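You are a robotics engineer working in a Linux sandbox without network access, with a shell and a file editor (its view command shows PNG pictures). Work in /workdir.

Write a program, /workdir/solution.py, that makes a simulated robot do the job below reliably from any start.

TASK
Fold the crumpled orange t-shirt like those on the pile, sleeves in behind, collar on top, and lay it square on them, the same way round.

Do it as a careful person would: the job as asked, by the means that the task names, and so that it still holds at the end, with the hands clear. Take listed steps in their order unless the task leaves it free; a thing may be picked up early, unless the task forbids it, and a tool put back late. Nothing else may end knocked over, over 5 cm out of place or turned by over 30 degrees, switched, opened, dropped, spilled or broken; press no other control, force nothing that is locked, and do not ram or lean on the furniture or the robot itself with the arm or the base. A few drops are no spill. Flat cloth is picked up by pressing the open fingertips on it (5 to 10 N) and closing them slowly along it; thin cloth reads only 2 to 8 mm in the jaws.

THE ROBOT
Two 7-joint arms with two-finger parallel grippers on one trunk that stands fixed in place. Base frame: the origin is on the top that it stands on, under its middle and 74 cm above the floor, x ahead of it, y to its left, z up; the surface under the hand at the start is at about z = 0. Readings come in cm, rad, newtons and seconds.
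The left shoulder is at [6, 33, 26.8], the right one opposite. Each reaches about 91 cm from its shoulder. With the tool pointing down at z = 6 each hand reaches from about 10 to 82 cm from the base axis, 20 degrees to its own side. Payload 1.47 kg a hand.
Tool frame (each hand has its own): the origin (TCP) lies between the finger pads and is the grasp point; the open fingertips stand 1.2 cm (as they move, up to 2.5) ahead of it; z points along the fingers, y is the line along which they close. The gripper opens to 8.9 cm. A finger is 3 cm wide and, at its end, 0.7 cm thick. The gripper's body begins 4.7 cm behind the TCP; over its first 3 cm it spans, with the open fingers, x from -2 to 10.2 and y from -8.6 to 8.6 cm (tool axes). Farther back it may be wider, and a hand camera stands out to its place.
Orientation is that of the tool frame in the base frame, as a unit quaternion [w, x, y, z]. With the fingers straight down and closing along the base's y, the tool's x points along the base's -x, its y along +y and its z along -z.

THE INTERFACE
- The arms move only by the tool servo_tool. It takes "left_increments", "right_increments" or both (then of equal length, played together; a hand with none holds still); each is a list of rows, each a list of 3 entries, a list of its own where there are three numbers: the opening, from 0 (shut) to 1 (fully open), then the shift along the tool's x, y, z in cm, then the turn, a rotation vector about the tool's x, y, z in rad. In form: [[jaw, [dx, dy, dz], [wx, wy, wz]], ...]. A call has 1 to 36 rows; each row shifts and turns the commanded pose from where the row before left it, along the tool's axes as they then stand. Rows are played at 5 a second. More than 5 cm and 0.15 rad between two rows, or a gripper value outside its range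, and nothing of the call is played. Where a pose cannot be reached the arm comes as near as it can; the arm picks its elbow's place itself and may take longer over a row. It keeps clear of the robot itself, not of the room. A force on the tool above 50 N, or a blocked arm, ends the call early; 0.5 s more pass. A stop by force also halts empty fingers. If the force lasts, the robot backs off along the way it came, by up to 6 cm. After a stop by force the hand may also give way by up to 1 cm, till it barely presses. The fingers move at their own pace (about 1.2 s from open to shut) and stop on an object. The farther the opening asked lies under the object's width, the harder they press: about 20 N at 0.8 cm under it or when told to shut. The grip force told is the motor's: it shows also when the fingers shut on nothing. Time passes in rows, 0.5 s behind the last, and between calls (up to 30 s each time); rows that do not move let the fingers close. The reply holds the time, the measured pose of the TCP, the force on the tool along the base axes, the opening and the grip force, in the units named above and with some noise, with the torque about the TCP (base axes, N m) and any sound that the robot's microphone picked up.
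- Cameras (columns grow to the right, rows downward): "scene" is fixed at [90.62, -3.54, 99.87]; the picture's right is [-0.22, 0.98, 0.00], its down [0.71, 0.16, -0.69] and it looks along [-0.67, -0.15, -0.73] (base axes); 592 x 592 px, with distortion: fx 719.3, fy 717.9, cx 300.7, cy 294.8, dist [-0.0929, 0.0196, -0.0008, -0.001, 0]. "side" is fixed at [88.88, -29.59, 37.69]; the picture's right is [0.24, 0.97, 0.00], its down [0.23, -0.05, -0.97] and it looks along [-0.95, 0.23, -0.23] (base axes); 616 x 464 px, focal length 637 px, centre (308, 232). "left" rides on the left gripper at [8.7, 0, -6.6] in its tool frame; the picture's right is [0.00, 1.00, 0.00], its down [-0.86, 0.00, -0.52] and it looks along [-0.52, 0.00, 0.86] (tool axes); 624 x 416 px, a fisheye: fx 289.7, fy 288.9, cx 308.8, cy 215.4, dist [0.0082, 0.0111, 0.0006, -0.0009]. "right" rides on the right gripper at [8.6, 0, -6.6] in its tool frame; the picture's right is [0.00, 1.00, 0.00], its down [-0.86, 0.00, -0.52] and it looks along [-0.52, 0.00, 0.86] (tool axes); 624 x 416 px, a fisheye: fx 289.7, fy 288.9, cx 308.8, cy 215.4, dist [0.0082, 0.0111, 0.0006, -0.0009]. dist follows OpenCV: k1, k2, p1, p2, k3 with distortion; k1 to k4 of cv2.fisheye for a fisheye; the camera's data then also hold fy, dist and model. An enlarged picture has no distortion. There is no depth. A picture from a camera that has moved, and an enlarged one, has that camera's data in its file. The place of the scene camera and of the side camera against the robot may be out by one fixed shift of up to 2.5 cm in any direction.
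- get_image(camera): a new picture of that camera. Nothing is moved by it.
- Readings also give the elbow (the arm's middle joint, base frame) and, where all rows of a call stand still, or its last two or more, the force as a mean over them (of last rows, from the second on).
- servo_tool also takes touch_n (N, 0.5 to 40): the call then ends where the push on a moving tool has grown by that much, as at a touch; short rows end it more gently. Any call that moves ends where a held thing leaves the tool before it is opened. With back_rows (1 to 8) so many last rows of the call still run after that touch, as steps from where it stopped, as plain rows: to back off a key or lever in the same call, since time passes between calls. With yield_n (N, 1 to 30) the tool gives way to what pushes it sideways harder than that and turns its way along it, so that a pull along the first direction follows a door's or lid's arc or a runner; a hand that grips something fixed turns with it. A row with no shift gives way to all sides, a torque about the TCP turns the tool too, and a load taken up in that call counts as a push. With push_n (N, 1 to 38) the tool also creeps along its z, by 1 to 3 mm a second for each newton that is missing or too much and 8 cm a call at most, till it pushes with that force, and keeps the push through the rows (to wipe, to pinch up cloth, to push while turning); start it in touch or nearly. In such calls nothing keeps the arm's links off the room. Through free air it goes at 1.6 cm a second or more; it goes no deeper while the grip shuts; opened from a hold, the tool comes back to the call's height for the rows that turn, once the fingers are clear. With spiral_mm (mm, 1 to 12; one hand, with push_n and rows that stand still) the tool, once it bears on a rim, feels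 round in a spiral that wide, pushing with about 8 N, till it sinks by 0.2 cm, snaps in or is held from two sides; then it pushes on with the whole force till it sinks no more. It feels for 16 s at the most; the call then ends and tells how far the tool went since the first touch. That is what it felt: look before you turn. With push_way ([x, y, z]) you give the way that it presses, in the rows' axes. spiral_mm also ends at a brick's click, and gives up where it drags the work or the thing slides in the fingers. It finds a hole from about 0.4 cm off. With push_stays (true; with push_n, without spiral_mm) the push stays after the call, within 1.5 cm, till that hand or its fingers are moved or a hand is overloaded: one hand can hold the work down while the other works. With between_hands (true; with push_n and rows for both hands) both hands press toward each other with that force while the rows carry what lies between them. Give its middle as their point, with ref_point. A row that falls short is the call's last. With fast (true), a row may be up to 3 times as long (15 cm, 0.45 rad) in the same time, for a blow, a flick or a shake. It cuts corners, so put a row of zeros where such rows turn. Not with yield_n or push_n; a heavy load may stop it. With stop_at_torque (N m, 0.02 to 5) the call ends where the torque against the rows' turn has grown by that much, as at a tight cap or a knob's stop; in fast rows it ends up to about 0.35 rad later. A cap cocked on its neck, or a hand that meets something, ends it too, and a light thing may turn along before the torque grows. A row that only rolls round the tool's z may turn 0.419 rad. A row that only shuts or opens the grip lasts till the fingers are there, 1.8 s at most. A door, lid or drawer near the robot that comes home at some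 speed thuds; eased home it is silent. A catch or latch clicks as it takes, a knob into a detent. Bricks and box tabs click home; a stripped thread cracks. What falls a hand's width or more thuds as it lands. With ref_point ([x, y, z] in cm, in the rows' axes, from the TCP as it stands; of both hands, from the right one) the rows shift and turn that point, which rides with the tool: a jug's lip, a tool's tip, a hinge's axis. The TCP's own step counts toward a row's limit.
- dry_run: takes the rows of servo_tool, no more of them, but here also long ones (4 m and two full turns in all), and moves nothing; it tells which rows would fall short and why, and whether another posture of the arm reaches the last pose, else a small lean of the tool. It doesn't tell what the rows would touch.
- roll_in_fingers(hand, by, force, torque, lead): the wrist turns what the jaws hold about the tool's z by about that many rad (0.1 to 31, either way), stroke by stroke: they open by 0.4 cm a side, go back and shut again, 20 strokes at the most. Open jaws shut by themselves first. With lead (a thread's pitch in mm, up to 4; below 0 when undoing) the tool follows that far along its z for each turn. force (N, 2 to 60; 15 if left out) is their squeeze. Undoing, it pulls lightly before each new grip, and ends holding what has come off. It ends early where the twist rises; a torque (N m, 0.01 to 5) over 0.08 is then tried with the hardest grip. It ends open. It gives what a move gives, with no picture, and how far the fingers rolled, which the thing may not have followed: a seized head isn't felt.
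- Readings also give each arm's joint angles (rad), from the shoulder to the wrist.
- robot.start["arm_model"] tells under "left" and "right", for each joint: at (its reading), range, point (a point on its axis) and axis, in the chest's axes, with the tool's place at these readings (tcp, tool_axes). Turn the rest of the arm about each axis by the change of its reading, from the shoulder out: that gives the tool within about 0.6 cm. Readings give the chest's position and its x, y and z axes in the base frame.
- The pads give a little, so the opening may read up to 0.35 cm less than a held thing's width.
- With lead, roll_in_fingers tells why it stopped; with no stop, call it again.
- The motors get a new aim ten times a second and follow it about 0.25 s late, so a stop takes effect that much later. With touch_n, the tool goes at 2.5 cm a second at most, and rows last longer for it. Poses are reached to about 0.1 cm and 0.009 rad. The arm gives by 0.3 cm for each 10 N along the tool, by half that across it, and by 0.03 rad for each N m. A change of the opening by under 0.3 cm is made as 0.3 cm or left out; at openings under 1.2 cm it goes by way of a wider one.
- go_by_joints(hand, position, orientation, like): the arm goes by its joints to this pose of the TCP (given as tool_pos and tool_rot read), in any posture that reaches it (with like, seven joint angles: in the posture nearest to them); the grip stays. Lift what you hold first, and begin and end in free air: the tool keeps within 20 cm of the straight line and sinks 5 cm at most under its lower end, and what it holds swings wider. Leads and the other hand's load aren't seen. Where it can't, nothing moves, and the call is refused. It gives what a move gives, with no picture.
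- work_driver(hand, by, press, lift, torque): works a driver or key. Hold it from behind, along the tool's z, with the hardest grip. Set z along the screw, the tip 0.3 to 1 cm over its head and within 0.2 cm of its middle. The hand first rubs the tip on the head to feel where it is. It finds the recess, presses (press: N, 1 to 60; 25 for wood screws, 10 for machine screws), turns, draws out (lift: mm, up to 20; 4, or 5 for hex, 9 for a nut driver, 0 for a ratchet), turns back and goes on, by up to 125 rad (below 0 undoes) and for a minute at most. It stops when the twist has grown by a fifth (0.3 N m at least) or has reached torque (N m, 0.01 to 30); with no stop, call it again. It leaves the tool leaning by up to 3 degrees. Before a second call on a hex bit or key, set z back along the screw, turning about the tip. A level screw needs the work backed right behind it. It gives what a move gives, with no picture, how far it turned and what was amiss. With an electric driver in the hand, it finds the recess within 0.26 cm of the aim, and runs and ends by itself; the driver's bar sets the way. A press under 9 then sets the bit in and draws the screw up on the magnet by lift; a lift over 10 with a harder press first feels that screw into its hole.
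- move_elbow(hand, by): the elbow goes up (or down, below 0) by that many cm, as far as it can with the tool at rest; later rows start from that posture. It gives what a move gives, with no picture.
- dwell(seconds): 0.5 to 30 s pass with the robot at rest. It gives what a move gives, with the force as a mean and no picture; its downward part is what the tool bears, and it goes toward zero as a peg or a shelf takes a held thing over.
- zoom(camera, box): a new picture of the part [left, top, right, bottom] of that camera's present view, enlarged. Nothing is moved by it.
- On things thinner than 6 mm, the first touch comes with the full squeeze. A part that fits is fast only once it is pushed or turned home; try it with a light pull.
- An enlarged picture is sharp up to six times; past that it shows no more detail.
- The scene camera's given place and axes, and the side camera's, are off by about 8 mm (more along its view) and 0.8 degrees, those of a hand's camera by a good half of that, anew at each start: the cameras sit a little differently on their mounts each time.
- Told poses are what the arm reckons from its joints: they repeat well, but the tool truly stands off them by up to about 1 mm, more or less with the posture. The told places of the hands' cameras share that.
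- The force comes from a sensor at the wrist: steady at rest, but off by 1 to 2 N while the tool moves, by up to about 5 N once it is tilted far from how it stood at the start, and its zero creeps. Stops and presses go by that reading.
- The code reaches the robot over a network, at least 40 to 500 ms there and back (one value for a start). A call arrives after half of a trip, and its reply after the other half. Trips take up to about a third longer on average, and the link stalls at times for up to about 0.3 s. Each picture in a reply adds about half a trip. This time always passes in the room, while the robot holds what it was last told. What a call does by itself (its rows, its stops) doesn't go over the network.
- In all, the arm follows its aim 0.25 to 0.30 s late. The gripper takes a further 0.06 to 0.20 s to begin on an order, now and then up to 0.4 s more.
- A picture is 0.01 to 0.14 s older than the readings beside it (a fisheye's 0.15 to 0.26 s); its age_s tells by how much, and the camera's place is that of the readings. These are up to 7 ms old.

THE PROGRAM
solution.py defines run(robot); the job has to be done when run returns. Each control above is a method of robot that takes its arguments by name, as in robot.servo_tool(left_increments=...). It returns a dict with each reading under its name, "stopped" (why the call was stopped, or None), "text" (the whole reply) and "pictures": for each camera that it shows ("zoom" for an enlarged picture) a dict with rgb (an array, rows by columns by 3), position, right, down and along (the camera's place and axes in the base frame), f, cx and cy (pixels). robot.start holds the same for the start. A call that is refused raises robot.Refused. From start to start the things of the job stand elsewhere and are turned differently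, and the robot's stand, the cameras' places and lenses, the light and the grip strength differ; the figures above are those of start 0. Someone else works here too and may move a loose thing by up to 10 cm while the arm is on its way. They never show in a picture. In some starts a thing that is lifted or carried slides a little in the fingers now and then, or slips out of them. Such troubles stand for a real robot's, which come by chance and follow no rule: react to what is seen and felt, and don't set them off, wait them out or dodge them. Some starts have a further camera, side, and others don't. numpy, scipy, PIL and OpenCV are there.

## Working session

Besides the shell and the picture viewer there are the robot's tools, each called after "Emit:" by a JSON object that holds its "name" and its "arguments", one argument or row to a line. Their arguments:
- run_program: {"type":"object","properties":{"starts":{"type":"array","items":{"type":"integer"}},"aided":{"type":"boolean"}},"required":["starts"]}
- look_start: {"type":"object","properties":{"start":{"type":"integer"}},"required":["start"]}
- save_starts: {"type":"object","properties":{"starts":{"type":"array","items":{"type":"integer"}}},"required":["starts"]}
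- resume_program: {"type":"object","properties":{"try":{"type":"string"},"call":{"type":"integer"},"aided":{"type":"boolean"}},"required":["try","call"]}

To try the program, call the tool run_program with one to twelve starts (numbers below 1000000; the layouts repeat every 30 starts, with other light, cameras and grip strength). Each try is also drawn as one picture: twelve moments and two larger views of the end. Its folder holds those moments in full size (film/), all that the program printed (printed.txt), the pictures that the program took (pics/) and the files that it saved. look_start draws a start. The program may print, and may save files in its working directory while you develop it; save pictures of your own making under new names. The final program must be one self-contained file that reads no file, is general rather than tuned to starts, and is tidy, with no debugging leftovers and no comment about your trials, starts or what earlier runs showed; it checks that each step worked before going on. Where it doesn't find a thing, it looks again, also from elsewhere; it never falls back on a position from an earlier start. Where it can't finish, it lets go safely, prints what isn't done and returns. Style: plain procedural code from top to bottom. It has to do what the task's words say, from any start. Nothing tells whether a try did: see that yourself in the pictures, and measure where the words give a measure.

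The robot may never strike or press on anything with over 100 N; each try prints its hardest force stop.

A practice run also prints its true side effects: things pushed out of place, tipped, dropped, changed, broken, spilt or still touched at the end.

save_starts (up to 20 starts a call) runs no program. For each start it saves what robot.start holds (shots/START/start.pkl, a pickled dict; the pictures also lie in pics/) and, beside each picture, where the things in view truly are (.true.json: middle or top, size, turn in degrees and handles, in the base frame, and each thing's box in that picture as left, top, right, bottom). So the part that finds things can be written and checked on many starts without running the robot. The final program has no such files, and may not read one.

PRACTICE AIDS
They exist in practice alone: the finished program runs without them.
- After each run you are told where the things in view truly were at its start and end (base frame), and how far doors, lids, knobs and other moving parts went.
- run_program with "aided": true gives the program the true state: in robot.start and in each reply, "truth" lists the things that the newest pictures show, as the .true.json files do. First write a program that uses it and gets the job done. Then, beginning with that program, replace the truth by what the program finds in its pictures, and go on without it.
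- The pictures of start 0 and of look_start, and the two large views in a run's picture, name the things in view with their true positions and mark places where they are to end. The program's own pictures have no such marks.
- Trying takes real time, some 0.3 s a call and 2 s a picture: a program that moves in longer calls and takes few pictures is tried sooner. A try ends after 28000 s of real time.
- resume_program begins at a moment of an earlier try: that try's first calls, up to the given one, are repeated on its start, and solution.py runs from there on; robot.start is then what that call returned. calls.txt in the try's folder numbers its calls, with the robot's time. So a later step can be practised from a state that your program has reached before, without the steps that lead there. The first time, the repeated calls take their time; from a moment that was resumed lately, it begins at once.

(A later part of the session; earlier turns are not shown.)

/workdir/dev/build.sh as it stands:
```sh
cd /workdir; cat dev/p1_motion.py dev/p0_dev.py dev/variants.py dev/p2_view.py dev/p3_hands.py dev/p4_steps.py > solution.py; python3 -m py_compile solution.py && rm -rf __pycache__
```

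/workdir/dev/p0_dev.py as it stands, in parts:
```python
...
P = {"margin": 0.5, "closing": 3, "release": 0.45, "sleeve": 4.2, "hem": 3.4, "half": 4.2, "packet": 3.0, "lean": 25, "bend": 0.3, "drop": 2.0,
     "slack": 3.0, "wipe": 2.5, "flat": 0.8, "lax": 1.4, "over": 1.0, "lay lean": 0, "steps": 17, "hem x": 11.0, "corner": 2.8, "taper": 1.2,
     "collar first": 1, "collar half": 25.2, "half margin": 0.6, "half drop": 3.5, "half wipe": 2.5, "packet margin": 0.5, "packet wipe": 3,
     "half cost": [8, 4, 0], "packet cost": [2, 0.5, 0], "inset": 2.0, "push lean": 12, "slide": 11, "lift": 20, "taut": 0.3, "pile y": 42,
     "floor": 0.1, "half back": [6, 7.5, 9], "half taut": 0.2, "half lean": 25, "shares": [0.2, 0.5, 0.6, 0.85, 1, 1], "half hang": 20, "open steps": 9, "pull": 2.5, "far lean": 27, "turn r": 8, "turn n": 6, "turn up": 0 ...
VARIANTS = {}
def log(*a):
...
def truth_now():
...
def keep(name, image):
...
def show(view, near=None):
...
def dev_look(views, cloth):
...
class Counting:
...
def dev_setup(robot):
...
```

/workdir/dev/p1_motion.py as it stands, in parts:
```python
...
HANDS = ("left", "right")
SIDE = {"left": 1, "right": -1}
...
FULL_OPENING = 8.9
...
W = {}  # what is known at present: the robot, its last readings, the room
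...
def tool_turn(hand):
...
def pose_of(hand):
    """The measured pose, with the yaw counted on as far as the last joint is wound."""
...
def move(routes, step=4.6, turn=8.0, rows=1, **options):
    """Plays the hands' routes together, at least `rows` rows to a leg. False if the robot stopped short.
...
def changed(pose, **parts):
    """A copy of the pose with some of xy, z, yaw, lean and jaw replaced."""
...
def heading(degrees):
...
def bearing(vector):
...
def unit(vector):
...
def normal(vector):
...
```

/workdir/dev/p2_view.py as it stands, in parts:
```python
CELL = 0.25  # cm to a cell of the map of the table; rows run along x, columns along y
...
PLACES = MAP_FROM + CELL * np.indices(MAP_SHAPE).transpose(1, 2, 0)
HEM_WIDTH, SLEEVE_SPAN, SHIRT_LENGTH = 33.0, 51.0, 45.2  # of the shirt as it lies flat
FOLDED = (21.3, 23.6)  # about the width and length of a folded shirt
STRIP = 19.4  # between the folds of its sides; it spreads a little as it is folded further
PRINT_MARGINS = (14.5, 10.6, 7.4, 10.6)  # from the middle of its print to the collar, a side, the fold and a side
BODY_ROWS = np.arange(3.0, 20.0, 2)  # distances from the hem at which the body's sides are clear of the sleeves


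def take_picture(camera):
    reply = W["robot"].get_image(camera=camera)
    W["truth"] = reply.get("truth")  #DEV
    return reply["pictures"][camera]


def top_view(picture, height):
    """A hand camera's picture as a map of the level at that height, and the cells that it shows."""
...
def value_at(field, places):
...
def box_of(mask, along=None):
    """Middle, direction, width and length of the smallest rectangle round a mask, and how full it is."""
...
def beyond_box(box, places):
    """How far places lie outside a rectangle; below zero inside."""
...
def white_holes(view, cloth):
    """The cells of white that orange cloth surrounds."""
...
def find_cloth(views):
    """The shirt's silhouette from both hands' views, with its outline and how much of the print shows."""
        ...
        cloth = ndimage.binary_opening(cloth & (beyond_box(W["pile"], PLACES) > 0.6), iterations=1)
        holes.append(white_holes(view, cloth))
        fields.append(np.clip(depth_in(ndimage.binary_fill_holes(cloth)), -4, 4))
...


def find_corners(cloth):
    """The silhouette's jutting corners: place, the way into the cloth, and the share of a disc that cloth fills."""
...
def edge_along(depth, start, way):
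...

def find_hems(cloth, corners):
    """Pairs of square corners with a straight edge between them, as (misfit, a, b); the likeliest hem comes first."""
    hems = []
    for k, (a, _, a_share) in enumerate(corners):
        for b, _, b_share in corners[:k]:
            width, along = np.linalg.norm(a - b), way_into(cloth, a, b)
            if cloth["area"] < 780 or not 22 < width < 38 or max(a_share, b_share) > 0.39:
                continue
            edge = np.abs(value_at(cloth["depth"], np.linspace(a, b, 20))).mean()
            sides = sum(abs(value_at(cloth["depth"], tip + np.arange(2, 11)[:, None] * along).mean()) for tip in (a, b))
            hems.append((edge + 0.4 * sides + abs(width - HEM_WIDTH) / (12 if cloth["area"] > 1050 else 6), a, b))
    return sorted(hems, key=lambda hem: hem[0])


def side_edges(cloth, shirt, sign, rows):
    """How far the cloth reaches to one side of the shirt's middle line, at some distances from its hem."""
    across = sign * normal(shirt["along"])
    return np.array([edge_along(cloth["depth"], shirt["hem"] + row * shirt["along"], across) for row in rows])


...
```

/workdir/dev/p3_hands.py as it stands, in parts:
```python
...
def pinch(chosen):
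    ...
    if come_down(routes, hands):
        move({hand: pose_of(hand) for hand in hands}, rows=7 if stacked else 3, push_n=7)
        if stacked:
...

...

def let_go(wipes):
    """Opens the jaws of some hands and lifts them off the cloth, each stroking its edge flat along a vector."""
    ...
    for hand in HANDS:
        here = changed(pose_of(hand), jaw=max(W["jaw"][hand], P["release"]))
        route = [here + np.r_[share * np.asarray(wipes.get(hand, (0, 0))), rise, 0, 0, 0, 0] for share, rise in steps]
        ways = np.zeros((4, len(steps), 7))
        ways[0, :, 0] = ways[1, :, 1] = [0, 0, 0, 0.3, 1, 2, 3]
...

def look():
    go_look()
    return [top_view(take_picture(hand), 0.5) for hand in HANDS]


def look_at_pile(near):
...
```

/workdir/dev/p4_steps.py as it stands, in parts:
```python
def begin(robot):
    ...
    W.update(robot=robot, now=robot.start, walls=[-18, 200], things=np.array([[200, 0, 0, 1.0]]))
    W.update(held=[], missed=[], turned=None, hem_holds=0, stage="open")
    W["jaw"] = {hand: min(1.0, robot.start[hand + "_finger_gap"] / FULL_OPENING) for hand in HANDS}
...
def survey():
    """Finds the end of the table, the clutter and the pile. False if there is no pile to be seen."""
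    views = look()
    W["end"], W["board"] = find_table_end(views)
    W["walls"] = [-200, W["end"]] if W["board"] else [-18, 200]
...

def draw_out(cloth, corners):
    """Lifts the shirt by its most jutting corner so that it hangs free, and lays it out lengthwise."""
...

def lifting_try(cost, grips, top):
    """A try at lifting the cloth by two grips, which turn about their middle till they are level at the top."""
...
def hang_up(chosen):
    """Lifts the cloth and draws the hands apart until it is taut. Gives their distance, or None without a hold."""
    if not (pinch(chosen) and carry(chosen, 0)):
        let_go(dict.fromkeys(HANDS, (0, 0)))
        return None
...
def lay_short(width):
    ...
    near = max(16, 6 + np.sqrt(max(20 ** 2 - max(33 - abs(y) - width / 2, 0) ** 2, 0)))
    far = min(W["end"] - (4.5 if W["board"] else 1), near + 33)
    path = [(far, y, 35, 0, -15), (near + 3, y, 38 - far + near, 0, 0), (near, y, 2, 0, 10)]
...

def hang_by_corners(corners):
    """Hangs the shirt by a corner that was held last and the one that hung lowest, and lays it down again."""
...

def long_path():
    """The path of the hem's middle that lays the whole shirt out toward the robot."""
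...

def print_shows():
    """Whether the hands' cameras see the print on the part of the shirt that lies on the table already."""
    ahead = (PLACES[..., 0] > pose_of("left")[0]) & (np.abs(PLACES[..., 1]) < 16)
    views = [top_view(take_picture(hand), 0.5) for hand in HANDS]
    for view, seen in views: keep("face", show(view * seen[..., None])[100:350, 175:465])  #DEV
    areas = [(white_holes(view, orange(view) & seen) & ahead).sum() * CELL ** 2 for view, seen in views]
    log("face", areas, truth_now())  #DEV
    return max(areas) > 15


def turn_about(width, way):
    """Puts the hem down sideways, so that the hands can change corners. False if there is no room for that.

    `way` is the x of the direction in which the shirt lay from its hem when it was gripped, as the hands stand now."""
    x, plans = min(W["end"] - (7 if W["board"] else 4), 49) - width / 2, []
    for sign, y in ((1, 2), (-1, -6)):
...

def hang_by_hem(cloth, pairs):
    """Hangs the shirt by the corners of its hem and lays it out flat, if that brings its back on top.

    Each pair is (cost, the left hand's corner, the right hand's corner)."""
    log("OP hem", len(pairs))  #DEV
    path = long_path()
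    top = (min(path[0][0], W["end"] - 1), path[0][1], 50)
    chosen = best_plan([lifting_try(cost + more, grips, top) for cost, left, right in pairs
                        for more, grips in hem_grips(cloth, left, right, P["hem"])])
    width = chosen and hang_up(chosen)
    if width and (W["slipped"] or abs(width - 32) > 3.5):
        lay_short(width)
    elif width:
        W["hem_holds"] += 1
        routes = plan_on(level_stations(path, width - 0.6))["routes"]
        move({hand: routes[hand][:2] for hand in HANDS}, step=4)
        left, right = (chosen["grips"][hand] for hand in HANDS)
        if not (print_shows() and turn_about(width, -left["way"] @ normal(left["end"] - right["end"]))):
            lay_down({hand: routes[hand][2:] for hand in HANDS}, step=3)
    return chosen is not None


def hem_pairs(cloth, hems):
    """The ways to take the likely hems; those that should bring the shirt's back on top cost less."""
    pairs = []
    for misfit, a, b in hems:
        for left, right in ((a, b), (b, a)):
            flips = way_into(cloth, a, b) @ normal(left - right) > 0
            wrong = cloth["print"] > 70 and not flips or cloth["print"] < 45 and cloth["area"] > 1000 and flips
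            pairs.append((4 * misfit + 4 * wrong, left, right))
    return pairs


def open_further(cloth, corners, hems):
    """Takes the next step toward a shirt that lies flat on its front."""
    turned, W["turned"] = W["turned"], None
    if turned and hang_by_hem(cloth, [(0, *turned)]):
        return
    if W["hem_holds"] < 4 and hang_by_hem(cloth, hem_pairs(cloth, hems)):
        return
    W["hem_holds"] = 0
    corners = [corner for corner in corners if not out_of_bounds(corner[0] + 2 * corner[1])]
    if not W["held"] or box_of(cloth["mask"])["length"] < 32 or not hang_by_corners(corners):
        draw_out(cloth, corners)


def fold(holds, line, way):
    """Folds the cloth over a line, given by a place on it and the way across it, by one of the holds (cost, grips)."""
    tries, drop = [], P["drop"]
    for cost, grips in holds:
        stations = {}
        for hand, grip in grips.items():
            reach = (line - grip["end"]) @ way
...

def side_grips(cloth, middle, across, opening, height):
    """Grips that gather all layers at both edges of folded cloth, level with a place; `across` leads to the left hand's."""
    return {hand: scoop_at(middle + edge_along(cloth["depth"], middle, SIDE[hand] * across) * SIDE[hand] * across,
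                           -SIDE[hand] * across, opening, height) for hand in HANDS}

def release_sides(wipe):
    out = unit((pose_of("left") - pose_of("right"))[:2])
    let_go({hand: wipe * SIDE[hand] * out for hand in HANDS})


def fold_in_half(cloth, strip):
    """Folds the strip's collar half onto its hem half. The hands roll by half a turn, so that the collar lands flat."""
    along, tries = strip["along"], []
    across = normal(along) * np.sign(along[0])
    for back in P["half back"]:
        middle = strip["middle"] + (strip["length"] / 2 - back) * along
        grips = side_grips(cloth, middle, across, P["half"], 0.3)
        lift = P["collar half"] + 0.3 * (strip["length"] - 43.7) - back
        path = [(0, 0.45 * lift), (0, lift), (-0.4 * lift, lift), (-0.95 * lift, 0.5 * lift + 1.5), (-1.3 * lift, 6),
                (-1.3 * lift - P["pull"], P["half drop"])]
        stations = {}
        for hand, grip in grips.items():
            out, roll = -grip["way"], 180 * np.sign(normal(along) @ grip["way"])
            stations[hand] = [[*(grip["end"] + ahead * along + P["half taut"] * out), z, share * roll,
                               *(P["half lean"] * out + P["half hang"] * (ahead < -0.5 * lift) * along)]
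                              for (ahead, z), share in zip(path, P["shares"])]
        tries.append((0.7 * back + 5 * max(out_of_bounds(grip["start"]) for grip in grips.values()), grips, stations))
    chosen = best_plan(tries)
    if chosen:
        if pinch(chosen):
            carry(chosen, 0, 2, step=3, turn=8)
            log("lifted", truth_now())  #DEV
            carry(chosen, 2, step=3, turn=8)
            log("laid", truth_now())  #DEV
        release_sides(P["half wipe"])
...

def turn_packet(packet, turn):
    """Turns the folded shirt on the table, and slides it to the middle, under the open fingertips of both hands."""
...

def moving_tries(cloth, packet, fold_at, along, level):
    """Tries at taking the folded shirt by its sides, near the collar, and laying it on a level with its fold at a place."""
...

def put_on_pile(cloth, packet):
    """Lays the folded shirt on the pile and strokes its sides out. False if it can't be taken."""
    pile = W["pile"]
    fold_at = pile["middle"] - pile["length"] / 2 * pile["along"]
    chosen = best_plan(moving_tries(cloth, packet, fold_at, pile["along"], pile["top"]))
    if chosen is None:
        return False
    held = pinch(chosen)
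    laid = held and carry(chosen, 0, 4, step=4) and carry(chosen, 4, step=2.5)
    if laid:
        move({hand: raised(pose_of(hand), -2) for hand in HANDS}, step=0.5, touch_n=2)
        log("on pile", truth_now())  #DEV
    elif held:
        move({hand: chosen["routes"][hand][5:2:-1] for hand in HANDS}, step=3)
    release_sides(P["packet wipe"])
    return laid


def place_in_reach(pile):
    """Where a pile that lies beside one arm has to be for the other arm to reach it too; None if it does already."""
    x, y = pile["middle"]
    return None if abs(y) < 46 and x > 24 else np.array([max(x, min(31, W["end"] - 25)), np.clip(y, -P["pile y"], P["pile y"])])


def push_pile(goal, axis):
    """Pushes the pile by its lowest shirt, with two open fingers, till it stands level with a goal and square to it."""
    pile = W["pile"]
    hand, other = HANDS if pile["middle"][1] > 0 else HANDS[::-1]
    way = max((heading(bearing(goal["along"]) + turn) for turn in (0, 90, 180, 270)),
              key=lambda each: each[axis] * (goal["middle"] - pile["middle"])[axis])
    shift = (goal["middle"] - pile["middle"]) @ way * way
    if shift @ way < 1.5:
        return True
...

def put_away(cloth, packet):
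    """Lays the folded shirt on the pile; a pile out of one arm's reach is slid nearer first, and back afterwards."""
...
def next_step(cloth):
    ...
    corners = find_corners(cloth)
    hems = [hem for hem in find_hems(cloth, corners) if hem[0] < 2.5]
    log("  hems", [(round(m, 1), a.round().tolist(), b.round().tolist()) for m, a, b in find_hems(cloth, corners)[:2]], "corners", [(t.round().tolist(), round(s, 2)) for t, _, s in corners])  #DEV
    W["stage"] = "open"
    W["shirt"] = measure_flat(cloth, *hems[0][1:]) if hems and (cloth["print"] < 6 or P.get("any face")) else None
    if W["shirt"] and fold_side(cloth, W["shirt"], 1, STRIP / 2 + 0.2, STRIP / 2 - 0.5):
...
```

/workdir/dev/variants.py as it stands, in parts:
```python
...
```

View /workdir/dev/a.png

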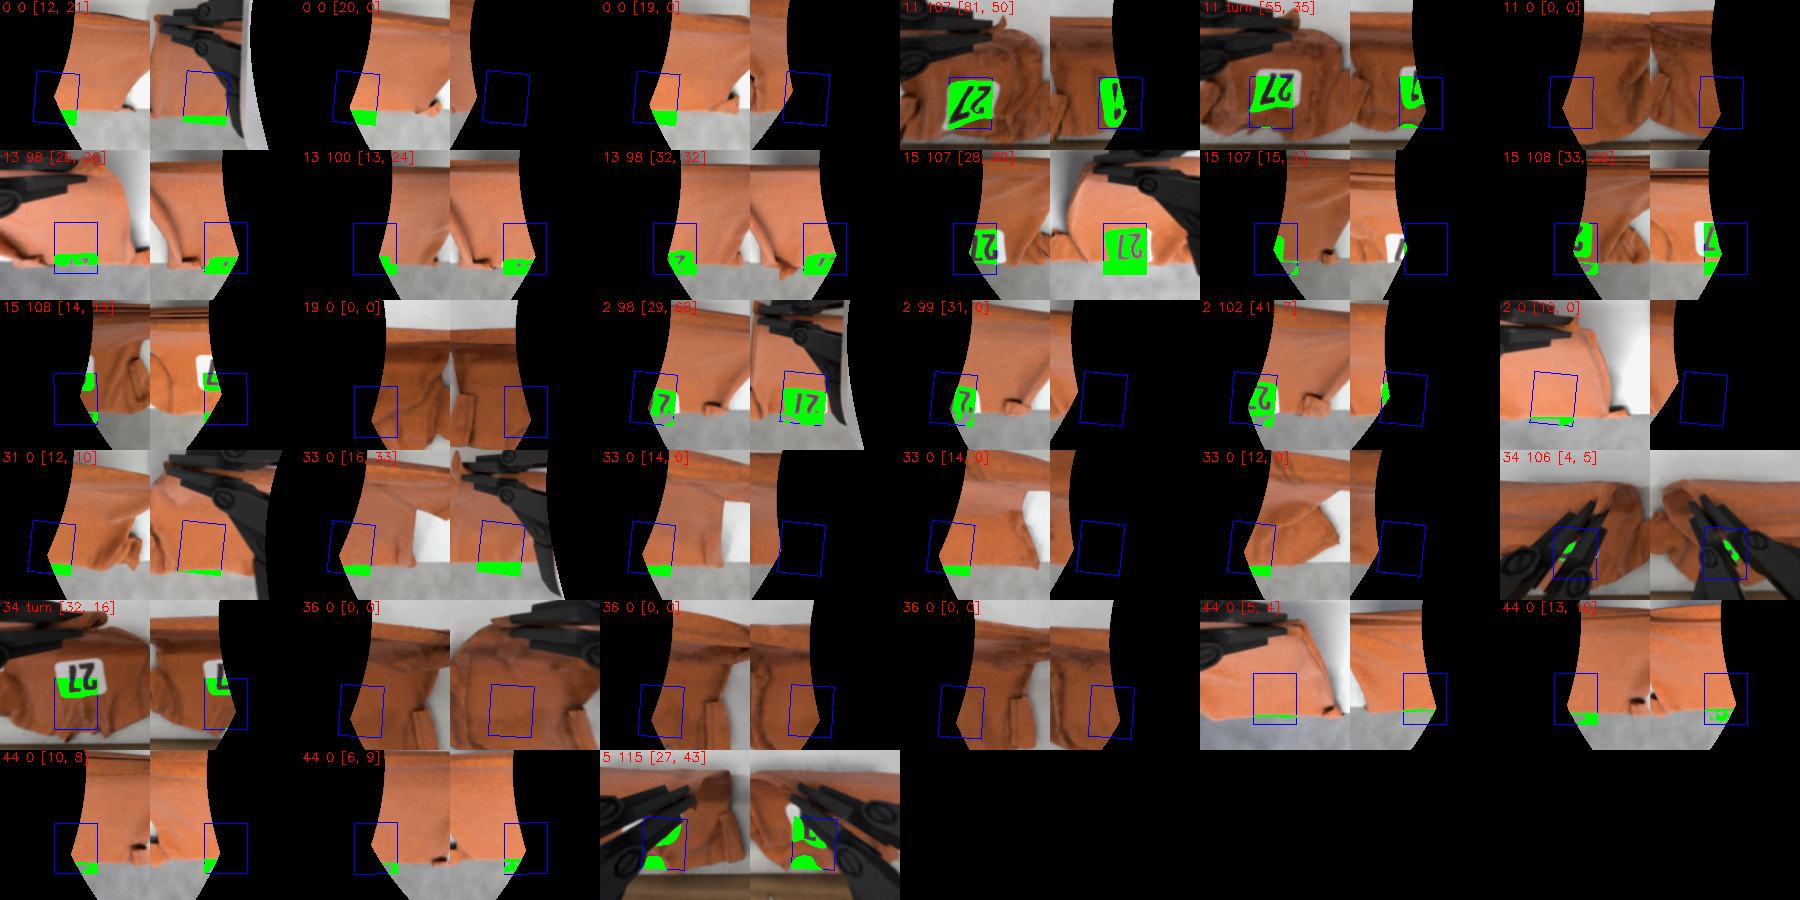

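```bash
cd /workdir; cp dev/p4_steps.py dev/p4_029.py; cp dev/p2_view.py dev/p2_029.py; cp dev/p3_hands.py dev/p3_029.py
python3 - <<'E'
import re
def sub(path,old,new,count=1):
    s=open(path).read(); assert old in s,old; open(path,'w').write(s.replace(old,new,count))
def func(path,name,new):
    s=open(path).read(); m=re.search(r'^def %s\(.*?(?=^def |\Z)'%name,s,re.S|re.M); assert m,name
    open(path,'w').write(s[:m.start()]+(new.strip('\n')+'\n\n\n' if new else '')+s[m.end():])
V='dev/p2_view.py'; H='dev/p3_hands.py'; S='dev/p4_steps.py'
sub(V,"BODY_ROWS = np.arange(3.0, 20.0, 2)","BODY_ROWS = np.arange(5.0, 20.0, 2)")
sub(V,"\n\n\ndef take_picture",'''
# The outline of neck and shoulders, across and along the shirt from the middle between the collar's points.
NECK = np.array([(sign * across, along) for sign in (1, -1) for across, along in
                 ((1, -1.3), (3, -1), (5.8, 0), (7.5, -0.9), (9.5, -1.9), (11.5, -2.9), (13.5, -3.9))])


def take_picture''')
func(V,'white_holes','')
sub(V,"holes.append(white_holes(view, cloth))","holes.append(ndimage.binary_fill_holes(cloth) & ~cloth & (view[..., 2] > 0.55 * view[..., 0]))")
func(V,'find_hems','''
def find_hems(cloth, corners):
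    """Straight edges between two square corners with straight sides, as (misfit, a, b); the likeliest hem comes first."""
    hems, rows, steps = [], np.arange(3, 16), np.arange(20)
    for k, (a, _, a_share) in enumerate(corners):
        for b, _, b_share in corners[:k]:
            width, along = np.linalg.norm(a - b), way_into(cloth, a, b)
            if cloth["area"] < 780 or not 24 < width < 38 or max(a_share, b_share) > 0.4:
                continue
            edge = value_at(cloth["depth"], np.linspace(a, b, len(steps)))
            dent = np.abs(edge - np.polyval(np.polyfit(steps, edge, 2), steps))[2:-2].max()
            sides = value_at(cloth["depth"], np.array([a, b]) + rows[:, None, None] * along)
            slopes, offsets = np.polyfit(rows, sides, 1)
            crook = np.abs(sides - np.outer(rows, slopes) - offsets).mean()
            hems.append((0.7 * np.abs(edge).mean() + 0.8 * dent + 4 * crook + 3 * abs(slopes.sum())
                         + abs(slopes[0] - slopes[1]) + abs(width - HEM_WIDTH) / 8, a, b))
    log("  hems", [(round(m, 1), a.round().tolist(), b.round().tolist()) for m, a, b in sorted(hems, key=lambda hem: hem[0])[:2]], "corners", [(t.round().tolist(), round(float(s), 2)) for t, _, s in corners])  #DEV
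    return sorted((hem for hem in hems if hem[0] < 3.15), key=lambda hem: hem[0])
''')
func(V,'measure_flat','''
def find_neck(cloth, shirt):
    """Where the outline of neck and shoulders fits best at the far end of the shirt, and its misfit there."""
    frame, fits = np.array([normal(shirt["along"]), shirt["along"]]), []
    places = shirt["hem"] + np.mgrid[-4:4.1:0.25, 38:49:0.25].reshape(2, -1).T @ frame
    for turn in range(-9, 10, 3):
        way = heading(bearing(shirt["along"]) + turn)
        outlines = places[:, None] + NECK @ np.array([normal(way), way])
        misfits = np.minimum(np.abs(value_at(cloth["depth"], outlines)), 1.2).mean(1) + 0.005 * abs(turn)
        fits.append((places[np.argmin(misfits)], misfits.min()))
    return min(fits, key=lambda fit: fit[1])


def measure_flat(cloth, a, b):
    """The middle line and size of a shirt that lies flat with its hem from a to b; None if it doesn't lie so."""
    shirt = {"hem": (a + b) / 2, "along": way_into(cloth, a, b)}
    for _ in range(2):
        left, right = (side_edges(cloth, shirt, sign, BODY_ROWS) for sign in (1, -1))
        slope, offset = np.polyfit(BODY_ROWS, (left - right) / 2, 1)
        across = normal(shirt["along"])
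        shirt = {"hem": shirt["hem"] + offset * across, "along": unit(shirt["along"] + slope * across)}
    neck, misfit = find_neck(cloth, shirt)
    if misfit < 0.42:
        waist = shirt["hem"] + 10 * shirt["along"]
        shirt = {"hem": waist - 10 * unit(neck - waist), "along": unit(neck - waist)}
    length = extent(cloth, shirt["hem"], shirt["along"])
    body = np.array([side_edges(cloth, shirt, sign, BODY_ROWS) for sign in (1, -1)])
    shoulders = [side_edges(cloth, shirt, sign, [length - 7])[0] for sign in (1, -1)]
    sleeves = [extent(cloth, shirt["hem"], sign * normal(shirt["along"])) for sign in (1, -1)]
    overhangs = extent(cloth, 0, (1, 0)) > W["end"] + 0.5
    log("  flat? area %d length %.1f neck %.2f %s sleeves %s shoulders %s body %s" % (cloth["area"], length, misfit, neck.round(1), np.round(sleeves, 1), np.round(shoulders, 1), body.round(1).tolist()))  #DEV
    if (cloth["area"] < 1340 or not 40 < length < 49 or misfit > (0.7 if overhangs else 0.5) or min(shoulders) < 14
            or min(sleeves) < 18.3 or np.median(body.sum(0)) < 32 or np.abs(body - 16.8).max() > 2.4):
        return None
    return dict(shirt, length=length, half=np.median(body))
''')
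func(H,'scoop_at','''
def scoop_at(edge, inward, opening, height, slant):
    """A grip on the edge of a stack of layers: the inner finger comes down on it, the outer one on the table."""
    grip = grip_at(edge, inward, opening, height, P["scoop margin"] - abs(slant) / 40)
    grip = swivelled(dict(grip, end=grip["end"] - 0.6 * inward), slant)
    return dict(grip, tilt=-min(10 + 15 * height, 24) * grip["way"])
''')
sub(H,'rows=7 if stacked else 3, push_n=7','rows=7 if stacked or routes[hands[0]][2, 2] > 3 else 3, push_n=7')
sub(H,'def let_go(wipes):','def let_go(wipes, rise=0.0):')
sub(H,'''here = changed(pose_of(hand), jaw=max(W["jaw"][hand], P["release"]))
        route = [here + np.r_[share * np.asarray(wipes.get(hand, (0, 0))), rise, 0, 0, 0, 0] for share, rise in steps]''','''here = changed(pose_of(hand), jaw=max(W["jaw"][hand], P["release"]))
        route = [here + np.r_[share * np.asarray(wipes.get(hand, (0, 0))), up + min(2 * share, 1) * rise, 0, 0, 0, 0]
                 for share, up in steps]''')
func(H,'look','''
def look():
    go_look()
    return [take_picture(hand) for hand in HANDS]
''')
sub(S,'views = look()\n    W["end"]','views = [top_view(picture, 0.5) for picture in look()]\n    W["end"]')
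sub(S,'hem_holds=0, stage="open")','hem_holds=0, stage="open", home=None)')
func(S,'draw_out','''
def draw_out(spots, height=0.3):
    """Lifts the shirt by one of the spots (cost, place, way) so that it hangs free, and lays it out lengthwise."""
    log("OP draw_out")  #DEV
    x, low, high = min(W["end"] - 15, 37), max(W["span"][0] + 6, -38), min(W["span"][1] - 5, 17)
    tries = []
    for cost, place, way in spots:
        for hand, start, end in (("right", high, low), ("left", low + 10, high)):
            for k, turn in enumerate((0, 45, -45, 90)):
                grip = dict(grip_round(place, heading(bearing(way) + turn), 5), height=height)
                stations = [[*(place + 4 * unit([x - place[0], 0])), 12 + 5 * height, 0, 0, 0], [x, start, 56, 0, 0, 0],
                            [x - 1, (start + end) / 2, 28, 0, 0, 0], [x - 2, end, 2, 0, 0, 0]]
                tries.append((cost + 0.2 * k + 2 * (hand == "left"), {hand: grip}, {hand: stations}))
    chosen = best_plan(tries)
    if chosen:
        if pinch(chosen) and carry(chosen, 0, 2) and carry(chosen, 2):
            W["held"] = W["held"][-1:] + [pose_of(hand)[:2] for hand in chosen["grips"]]
            W["lifts"] += 1
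            del W["held"][:-1]
        let_go(dict.fromkeys(chosen["grips"], (0, 0)))
    return chosen is not None
''')
sub(S,'''W["held"] = W["held"][-1:] + [pose_of(hand)[:2] for hand in chosen["grips"]]
            W["lifts"] += 1
            del W["held"][:-1]''','''W.update(held=[pose_of(hand)[:2] for hand in chosen["grips"]], lifts=W["lifts"] + 1)''')
sub(S,'W.update(held=[], missed=[]','W.update(held=[], lifts=0, missed=[]')
func(S,'lifting_try','''
def lifting_try(cost, grips, top, onward=()):
    """A try at lifting the cloth by two grips, which turn about their middle till they are level at the top.

    The grips are also to suit the path that is to follow from there."""
    left, right = (grips[hand]["end"] for hand in HANDS)
    turn, width = (90 - bearing(left - right) + 180) % 360 - 180, 0.96 * np.linalg.norm(left - right) - 1
    path = [(*((left + right) / 2 * (1 - share) + share * np.array(top[:2])), height * top[2], (turned - 1) * turn, 0)
            for share, turned, height in ((0.12, 0.08, 0.25), (0.55, 0.55, 0.65))]
    path.append((*top, 0, -15 if top[0] > 30 else 15))
    return cost + max(abs(turn) - 100, 0) / 8, grips, level_stations(path + list(onward), width, turn)
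''')
sub(S,'pinch(chosen) and carry(chosen, 0)):\n        let_go(dict.fromkeys(HANDS','pinch(chosen) and carry(chosen, 0, 3)):\n        let_go(dict.fromkeys(HANDS')
sub(S,'far = min(W["end"] - (4.5 if W["board"] else 1), near + 33)','far = min(W["end"] - 4.5, near + 33)')
func(S,'hang_by_corners','''
def from_last_hold(corners):
    """How far each corner lies from where the hands let go last."""
    held = np.linspace(W["held"][0], W["held"][-1], 30)
    return [np.linalg.norm(held - tip, axis=1).min() for tip, _, _ in corners]


def hang_by_corners(corners):
    """Hangs the shirt by a corner that was held last and the one that hung lowest, and lays it down again.

    After a hold by the hem it takes both far corners instead, so that the hem hangs free and unfolds."""
    log("OP corners")  #DEV
    away, tries = from_last_hold(corners), []
    for i, (a, a_inward, a_share) in enumerate(corners):
        for k, (b, b_inward, b_share) in enumerate(corners):
            apart, (near, far) = np.linalg.norm(a - b), sorted((away[i], away[k]))
            worth = (near / 2 if W["hem_holds"] else far - near / 2) + 0.35 * apart - 40 * (a_share + b_share)
            top = (min(W["end"] - 6, 46), middle_for(apart + 4), 47)
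            for turn in (0, 45, -45) if apart > 18 else ():
                way = heading(bearing(a - b) + 90 + turn)
                grips = {"left": grip_round(a + 2.6 * a_inward, way, 4.5), "right": grip_round(b + 2.6 * b_inward, way, 4.5)}
                tries.append(lifting_try(abs(turn) / 60 - worth, grips, top))
    chosen = best_plan(tries)
    width = chosen and hang_up(chosen)
    if width:
        lay_short(width)
    return chosen is not None
''')
func(S,'long_path','''
def collar_side():
    """The sign of x toward which the flat shirt's collar has to lie: it is turned over on its way to the pile."""
    return -np.sign(W["pile"]["along"][0])


def long_path():
    """The path of the hem's middle that lays the whole shirt out, with its collar to that side."""
    y, far = middle_for(SLEEVE_SPAN), min(W["end"] + (-3.3 if W["board"] else 4), 56)
    top, hem = np.array(((far, y), (P["hem x"], 0.3 * y)) if collar_side() > 0 else
                        ((P["top x"], y), (min(far, W["end"] - 3), y)))
    angle = bearing(collar_side() * (top - hem))
    return [(*top, P["top z"], angle, -15 * collar_side()), (*(0.36 * top + 0.64 * hem), 16.5, angle, 0), (*hem, P["hem z"], angle, 0)]
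''')
func(S,'print_shows','''
def print_shows():
    """Whether the hands' cameras see white on the shirt's chest, which lies on the table already."""
    left, right = (pose_of(hand)[:2] for hand in HANDS)
    along = collar_side() * normal(unit(right - left))
    chest = {"middle": (left + right) / 2 + 15.5 * along, "along": along, "width": 14, "length": 12}
    cells, areas = (beyond_box(chest, PLACES) < 0) & (PLACES[..., 0] < W["end"] - 1.2), []
    for hand in HANDS:
        view, seen = top_view(take_picture(hand), 0.5)
        keep("face", show(view * seen[..., None])[100:350, 175:465])  #DEV
        white = (view[..., 2] > 0.6 * view[..., 0]) & (view[..., 0] > 0.55)
        areas.append((white & seen & cells).sum() * CELL ** 2)
    log("face", areas, truth_now())  #DEV
    return max(areas) > 4
''')
func(S,'turn_about','''
def sideways_path(sign, turn):
    """The path that turns the hem and puts it down toward +y or -y, with the shirt beside it."""
    x, y = min(W["end"] - (7 if W["board"] else 4), 49) - 16, 4 * sign - 2
    return [(x + 4, 0, 40, 0, 0), (x + 2, y - 7 * sign, 47, turn / 2, 0), (x, y - 13 * sign, 40, turn, 0),
            (x, y - 12 * sign, 14, turn, 0), (x, y, 2, turn, 0)]


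def turn_about(width, side):
    """Puts the hem down sideways, so that the hands can change corners. False if there is no room for that.

    `side` is the sign of x toward which the shirt lay from its hem when it was gripped, as the hands stand now."""
    plans = [dict(plan_on(level_stations(sideways_path(sign, -90 * sign * side), width - 1.2)), sign=sign) for sign in (1, -1)]
    chosen = min(plans, key=lambda each: each["cost"] - 0.5 * each["sign"])
    if chosen["room"] > 0.3:
        log("OP turn about")  #DEV
        lay_down(chosen["routes"])
        out, ahead = unit(W["held"][1] - W["held"][0]), np.array([0, chosen["sign"]])
        W["turned"] = (W["held"][1] + 2 * out + ahead, W["held"][0] - 2 * out + ahead)
    return chosen["room"] > 0.3


def lying_side(grips):
    """The sign of x toward which the cloth lies from two grips on its hem, once they are turned level."""
    return np.sign(grips["left"]["way"] @ normal(grips["right"]["end"] - grips["left"]["end"]))
''')
func(S,'hang_by_hem','''
def hang_by_hem(cloth, pairs):
    """Hangs the shirt by its hem, at one of the pairs (cost, left corner, right corner), and lays it out on its front.

    Where that would bring the print on top, it is put down for the hands to change corners instead."""
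    log("OP hem", len(pairs))  #DEV
    path, tries = long_path(), []
    top = (min(path[0][0], W["end"] - 1), path[0][1], 50)
    front_up, back_up = cloth["print"] > 60, cloth["print"] < 6 and cloth["area"] > 1250
    for cost, left, right in pairs:
        for more, grips in hem_grips(cloth, left, right, P["hem"]):
            side = lying_side(grips)
            if front_up if side == collar_side() else back_up:
                tries += [lifting_try(cost + more + 4, grips, (36, 0, 50), sideways_path(sign, -90 * sign * side)[1:3])
                          for sign in (1, -1)]
            else:
                tries.append(lifting_try(cost + more, grips, top, path[1:]))
    chosen = best_plan(tries)
    width = chosen and hang_up(chosen)
    if width and (W["slipped"] or abs(width - 32) > 3.5):
        lay_short(width)
        W["hem_holds"] = 0
    elif width:
        W["hem_holds"] += 1
        side = lying_side(chosen["grips"])
        if not ((front_up if side == collar_side() else back_up) and turn_about(width, side)):
            routes = plan_on(level_stations(path, width - 0.6))["routes"]
            move({hand: routes[hand][:2] for hand in HANDS}, step=4)
            if not (print_shows() and turn_about(width, side)):
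                lay_down({hand: routes[hand][2:] for hand in HANDS}, step=3)
    return chosen is not None
''')
func(S,'hem_pairs','')
func(S,'open_further','''
def open_further(cloth, corners, hems):
    """Takes the next step toward a shirt that lies flat on its front."""
    turned, W["turned"] = W["turned"], None
    if turned and hang_by_hem(cloth, [(0, *turned)]):
        return
    if hems:
        _, a, b = hems[0]
        laid_well = np.linalg.norm(a - b) > 30.5 and W["hem_holds"] < (4 if cloth["print"] > 60 else 3)
        if (laid_well or not W["hem_holds"]) and hang_by_hem(cloth, [(0, a, b), (0, b, a)]):
            return
    corners = [corner for corner in corners if not out_of_bounds(corner[0] + 2 * corner[1])]
    drawn = box_of(cloth["mask"])["length"] > (44 if W["lifts"] < 2 else 32)
    if not (W["held"] and drawn and hang_by_corners(corners)):
        away = from_last_hold(corners) if W["held"] else [3 * np.linalg.norm(tip - cloth["middle"]) for tip, _, _ in corners]
        draw_out([(24 * share - far, tip + 3.2 * inward, inward) for (tip, inward, share), far in zip(corners, away)]
                 + [(10, cloth["middle"], np.array([1.0, 0]))])
    W["hem_holds"] = 0
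''')
func(S,'side_grips','''
def rolling_tries(cloth, middle, way, path, opening, height, cost):
    """Tries at gripping both edges of folded cloth level with a place, and turning it over from there along a way.

    The hands roll by half a turn meanwhile, so that the end beyond them lands flat. Each row of the path holds
    x, y and z, the turn of the way, the share of the roll, and the hands' leans outward and backward."""
    outs = {hand: SIDE[hand] * np.sign(way[0]) * normal(way) for hand in HANDS}
    edges = {hand: middle + edge_along(cloth["depth"], middle, outs[hand]) * outs[hand] for hand in HANDS}
    half = np.linalg.norm(edges["left"] - edges["right"]) / 2 - opening - P["scoop margin"] + 0.6 + P["taut"] / 2
    tries = []
    for slants in ((0, 0), (P["slant"], 0), (0, P["slant"]), (P["slant"], P["slant"])):
        grips, stations = {}, {}
        for hand, slant in zip(HANDS, slants):
            sign = SIDE[hand] * np.sign(way[0])
            grips[hand] = scoop_at(edges[hand], -outs[hand], opening, height, sign * slant)
            stations[hand] = []
            for x, y, z, turn, share, outward, backward in path:
                out, ahead = heading(bearing(outs[hand]) + turn), heading(bearing(way) + turn)
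                stations[hand].append([*((x, y) + half * out), z, turn + share * sign * (180 - slant),
                                       *(outward * out - backward * ahead)])
        tries.append((cost + sum(slants) / 12 + 5 * max(out_of_bounds(edge) for edge in edges.values()), grips, stations))
    return tries
''')
func(S,'release_sides','''
def release_sides(wipe):
    """Lets go of both edges and strokes them outward, with the lower fingers kept off what lies beneath."""
    out = unit((pose_of("left") - pose_of("right"))[:2])
    slope = max(abs(tool_turn(hand).apply([0, 1, 0])[2]) for hand in HANDS)
    let_go({hand: wipe * SIDE[hand] * out for hand in HANDS}, P["release"] * FULL_OPENING / 2 * slope)


def middle_across(cloth, place, way):
    """The middle between the cloth's edges, level with a place."""
    left, right = (edge_along(cloth["depth"], place, sign * normal(way)) for sign in (1, -1))
    return place + (left - right) / 2 * normal(way)
''')
func(S,'fold_in_half','''
def fold_in_half(cloth, strip):
    """Folds the strip's hem half onto its collar half."""
    way, tries = strip["along"], []
    crease = middle_across(cloth, strip["middle"] + (strip["length"] / 2 - P["packet length"]) * way, way)
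    shoulders = middle_across(cloth, crease + 15 * way, way)
    to_hem = min(edge_along(cloth["depth"], crease + k * normal(way), -way) for k in (6, -6))
    for spare in P["half back"]:
        reach = to_hem - spare
        start = middle_across(cloth, crease - reach * way, way)
        end = crease + (reach - P["loss"]) * unit(shoulders - crease)
        path = [(*((1 - ahead) * start + ahead * end), z, 0, share, P["half lean"], P["half hang"] * (ahead > 0.6))
                for ahead, z, share in ((0.12, 0.55 * reach + 1, 0.15), (0.45, 0.8 * reach + 1, 0.5),
                                        (0.8, 0.55 * reach + 2, 0.9), (1, P["half drop"], 1))]
        tries += rolling_tries(cloth, start, way, path, P["half"], 0.3, spare)
    chosen = best_plan(tries)
    if chosen:
        if pinch(chosen):
            carry(chosen, 0, step=3)
            log("laid", truth_now())  #DEV
        release_sides(P["half wipe"])
        W["hem half"] = to_hem - P["loss"]
    return chosen is not None
''')
func(S,'turn_packet','')
func(S,'moving_tries','')
func(S,'put_on_pile','''
def put_on_pile(cloth, packet):
    """Takes the folded shirt by its sides, near the collar, and turns it over onto the pile. False if it isn't taken."""
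    pile, way = W["pile"], -packet["along"]
    free = min(W["hem half"] - P["hem spare"], packet["length"] - P["collar spare"])
    crease = packet["middle"] + edge_along(cloth["depth"], packet["middle"], way) * way
    start = middle_across(cloth, crease - free * way, way)
    turn, level = (bearing(pile["along"]) - bearing(way) + 180) % 360 - 180, pile["top"]
    end = pile["middle"] + (free - packet["length"] / 2 + P["shift"]) * pile["along"]
    over, high = end - (free + P["over"]) * pile["along"], level + free + 7
    log("  free %.1f of %.1f" % (free, packet["length"]), "turn", turn)  #DEV
    lean = P["pile lean"]
    path = [(*(start + 0.2 * free * way), 0.55 * free + 1, 0, 0.15, 30, 0), (*(start + 0.75 * free * way), free + 1, 0, 0.45, lean, 0),
            (*(start + 0.9 * free * way), high, 0, 0.5, lean, 0), (max(over[0], 28), 0.5 * (start[1] + over[1]), high, turn / 2, 0.5, lean, 0),
            (*over, high - 2, turn, 0.5, lean, 0), (*over, level + free + 1.5, turn, 0.55, lean, 0),
            (*(end - 0.8 * free * pile["along"]), level + 0.82 * free + 1.5, turn, 0.7, lean, 10),
            (*(end - 0.35 * free * pile["along"]), level + 0.45 * free + 2.5, turn, 0.95, lean, P["pile hang"]),
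            (*end, level + 4, turn, 1, lean, P["pile hang"])]
    chosen = best_plan(rolling_tries(cloth, start, way, path, P["scoop"], 1.3, 0))
    if chosen is None:
        return False
    held = pinch(chosen)
    if held and carry(chosen, 0, 5, step=3.5) and not W["slipped"]:
        log("over pile", truth_now())  #DEV
        if carry(chosen, 5, step=2.5):
            move({hand: raised(pose_of(hand), -P["sink"]) for hand in HANDS}, step=0.5, touch_n=2)
            log("on pile", truth_now())  #DEV
    elif held:
        move({hand: chosen["routes"][hand][6:2:-1] for hand in HANDS}, step=3)
    release_sides(P["packet wipe"])
    return held
''')
s=open(S).read(); s=s[:s.index('def put_away')]+'''def lies_neatly(top, pile):
    """Whether the top of the pile, as measured with the shirt on it, is a neat new layer that lies square on the old."""
    if top is None:
        return False
    axes = np.array([pile["along"], normal(pile["along"])])
    growth = np.array([top["length"] - pile["length"], top["width"] - pile["width"]])
    edges = np.abs(axes @ (top["middle"] - pile["middle"])) + growth / 2
    mark = np.abs(axes @ (top["mark"] - pile["mark"]))
    log("  neat? growth", growth.round(1), "edges", edges.round(1), "mark", mark.round(1), "fill %.2f rise %.1f turn %.0f" % (top["fill"], top["top"] - pile["top"], np.degrees(np.arccos(min(1, top["along"] @ pile["along"])))))  #DEV
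    return (growth.max() < 2.9 and edges.max() < 2.5 and mark[0] < 3 and mark[1] < 2 and top["fill"] > 0.86
            and top["along"] @ pile["along"] > 0.985 and top["top"] > pile["top"] + 0.6)


def put_away(cloth, packet):
    """Lays the folded shirt on the pile, and takes it off again unless it lies there neatly. True if it does."""
    pile = W["pile"]
    if not put_on_pile(cloth, packet):
        return False
    go_look()
    top = look_at_pile(pile["middle"])
    log("placed", truth_now())  #DEV
    if lies_neatly(top, pile):
        W["pile"] = dict(pile, top=top["top"])
        return True
    if P.get("keep", 0): return True  #DEV
    go_look()
    W["stage"] = "open"
    draw_out([(k, pile["middle"] + (5 - 4 * k) * pile["along"], pile["along"]) for k in range(3)], pile["top"] + 2)
    return False


def fits(box, width, length):
    return abs(box["width"] - width) < 2.2 * P["lax"] and abs(box["length"] - length) < 2.2 * P["lax"] and box["fill"] > 0.85


def next_step(cloth):
    """Checks what the last step has left, and takes the step that follows from it. True once the shirt is put away."""
    stage, shirt = W["stage"], W.get("shirt")
    box = box_of(cloth["mask"], shirt and shirt["along"])
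    if stage == "halved" and (fits(box, FOLDED[0], P["packet length"]) or P.get("force") and box["length"] < 30) and len(W["missed"]) < 5:
        find_pile_again()
        near = place_in_reach(W["pile"])
        if near is not None:
            W["home"] = W["home"] or W["pile"]
            slide_pile(dict(W["home"], middle=near), (0, 1))
        views = [top_view(picture, 1.2) for picture in look()]
        cloth = find_cloth(views)
        return cloth is not None and put_away(cloth, box_of(cloth["mask"], shirt["along"]))
    if stage in ("both sides", "halved") and fits(box, FOLDED[0], shirt["length"] + 1) and fold_in_half(cloth, box):
        W["stage"] = "halved"
        return False
    ends = first_fold(cloth, shirt) if stage in ("one side", "both sides") and box["width"] > 26 else None
    if ends is not None:
        at_hem, at_collar = np.clip(STRIP + np.array([0.8, 0.1]) - ends, STRIP / 2 - 1.2, STRIP / 2 + 1)
        if fold_side(cloth, shirt, -1, at_hem, at_collar):
            W["stage"] = "both sides"
            return False
    W["stage"], corners = "open", find_corners(cloth)
    hems = find_hems(cloth, corners)
    W["shirt"] = measure_flat(cloth, *hems[0][1:]) if hems and cloth["print"] < 6 else None
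    if (W["shirt"] and W["shirt"]["along"][0] * collar_side() > 0.93
            and fold_side(cloth, W["shirt"], 1, STRIP / 2 + 0.2, STRIP / 2 - 0.5)):
        W.update(stage="one side", held=[], lifts=0, hem_holds=0)
    else:
        if W["step"] > P["steps"] - 5: return True  #DEV
        open_further(cloth, corners, hems)
    return False


def run(robot):
    if not dev_setup(robot):  #DEV
      begin(Counting(robot))
      if not survey():
        print("Not done: the pile of folded shirts was not found.")
        return
    for W["step"] in range(P["steps"]):
        views = [top_view(picture, 0.5) for picture in look()]
        cloth = find_cloth(views)
        dev_look(views, cloth)  #DEV
        if cloth and next_step(cloth):
            break
    if W["home"]:
        x, y = W["home"]["middle"]
        slide_pile(dict(W["home"], middle=np.array([x, np.sign(y) * max(abs(y), min(abs(y) + 2.5, 55))])), (1, 0))
    go_look()
'''
open(S,'w').write(s)
sub('dev/p0_dev.py','VARIANTS = {}','''P.update({"hem x": 8.7, "top x": 8.0, "top z": 45, "hem z": 2, "slant": 25, "packet length": 22.8, "half back": [4, 5.5], "loss": 1.0, "half": 3.6, "half drop": 3.2, "half hang": 15,
     "half lean": 28, "hem spare": 3.3, "collar spare": 6, "shift": 0.0, "over": 1.2, "pile lean": 40, "pile hang": 15, "scoop": 4.4, "sink": 2.5, "steps": 15})
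VARIANTS = {}''')
E
echo 'P.update({"force": 1, "keep": 1})' > dev/variants.py; sh dev/build.sh; grep -h -A0 "stretched" runs/029_start{0,2,15,19,34,36}/log.txt | awk '$4<33' | grep -o "stretched [0-9.]\{4\}\|'neck': [^]]*]" | paste - - | awk '$2<33' | head -20
```

```text
stretched 31.6	'neck': [49.0, -7.3, 5.1]
stretched 32.1	'neck': [49.1, -6.0, 7.0]
stretched 31.9	'neck': [49.4, -5.8, 8.1]
stretched 32.1	'neck': [49.4, -0.4, 6.3]
stretched 32.2	'neck': [49.4, -1.3, 8.3]
stretched 31.6	'neck': [52.0, -10.8, 7.0]
stretched 32.6	'neck': [49.0, 5.7, 8.5]
stretched 32.3	'neck': [46.8, -1.8, 7.0]
stretched 31.1	'neck': [48.8, 1.0, 10.1]
stretched 32.5	'neck': [48.7, 0.9, 10.5]
stretched 32.9	'neck': [57.5, 1.2, 4.7]
stretched 31.2	'neck': [45.7, -15.3, 45.9]
stretched 31.4	'neck': [55.7, 1.5, 6.2]
stretched 30.9	'neck': [54.9, 3.4, 9.3]
stretched 30.0	'neck': [56.6, -5.1, 5.7]
stretched 30.8	'neck': [56.6, -7.1, 7.2]
stretched 31.6	'neck': [56.9, -4.8, 7.7]
```

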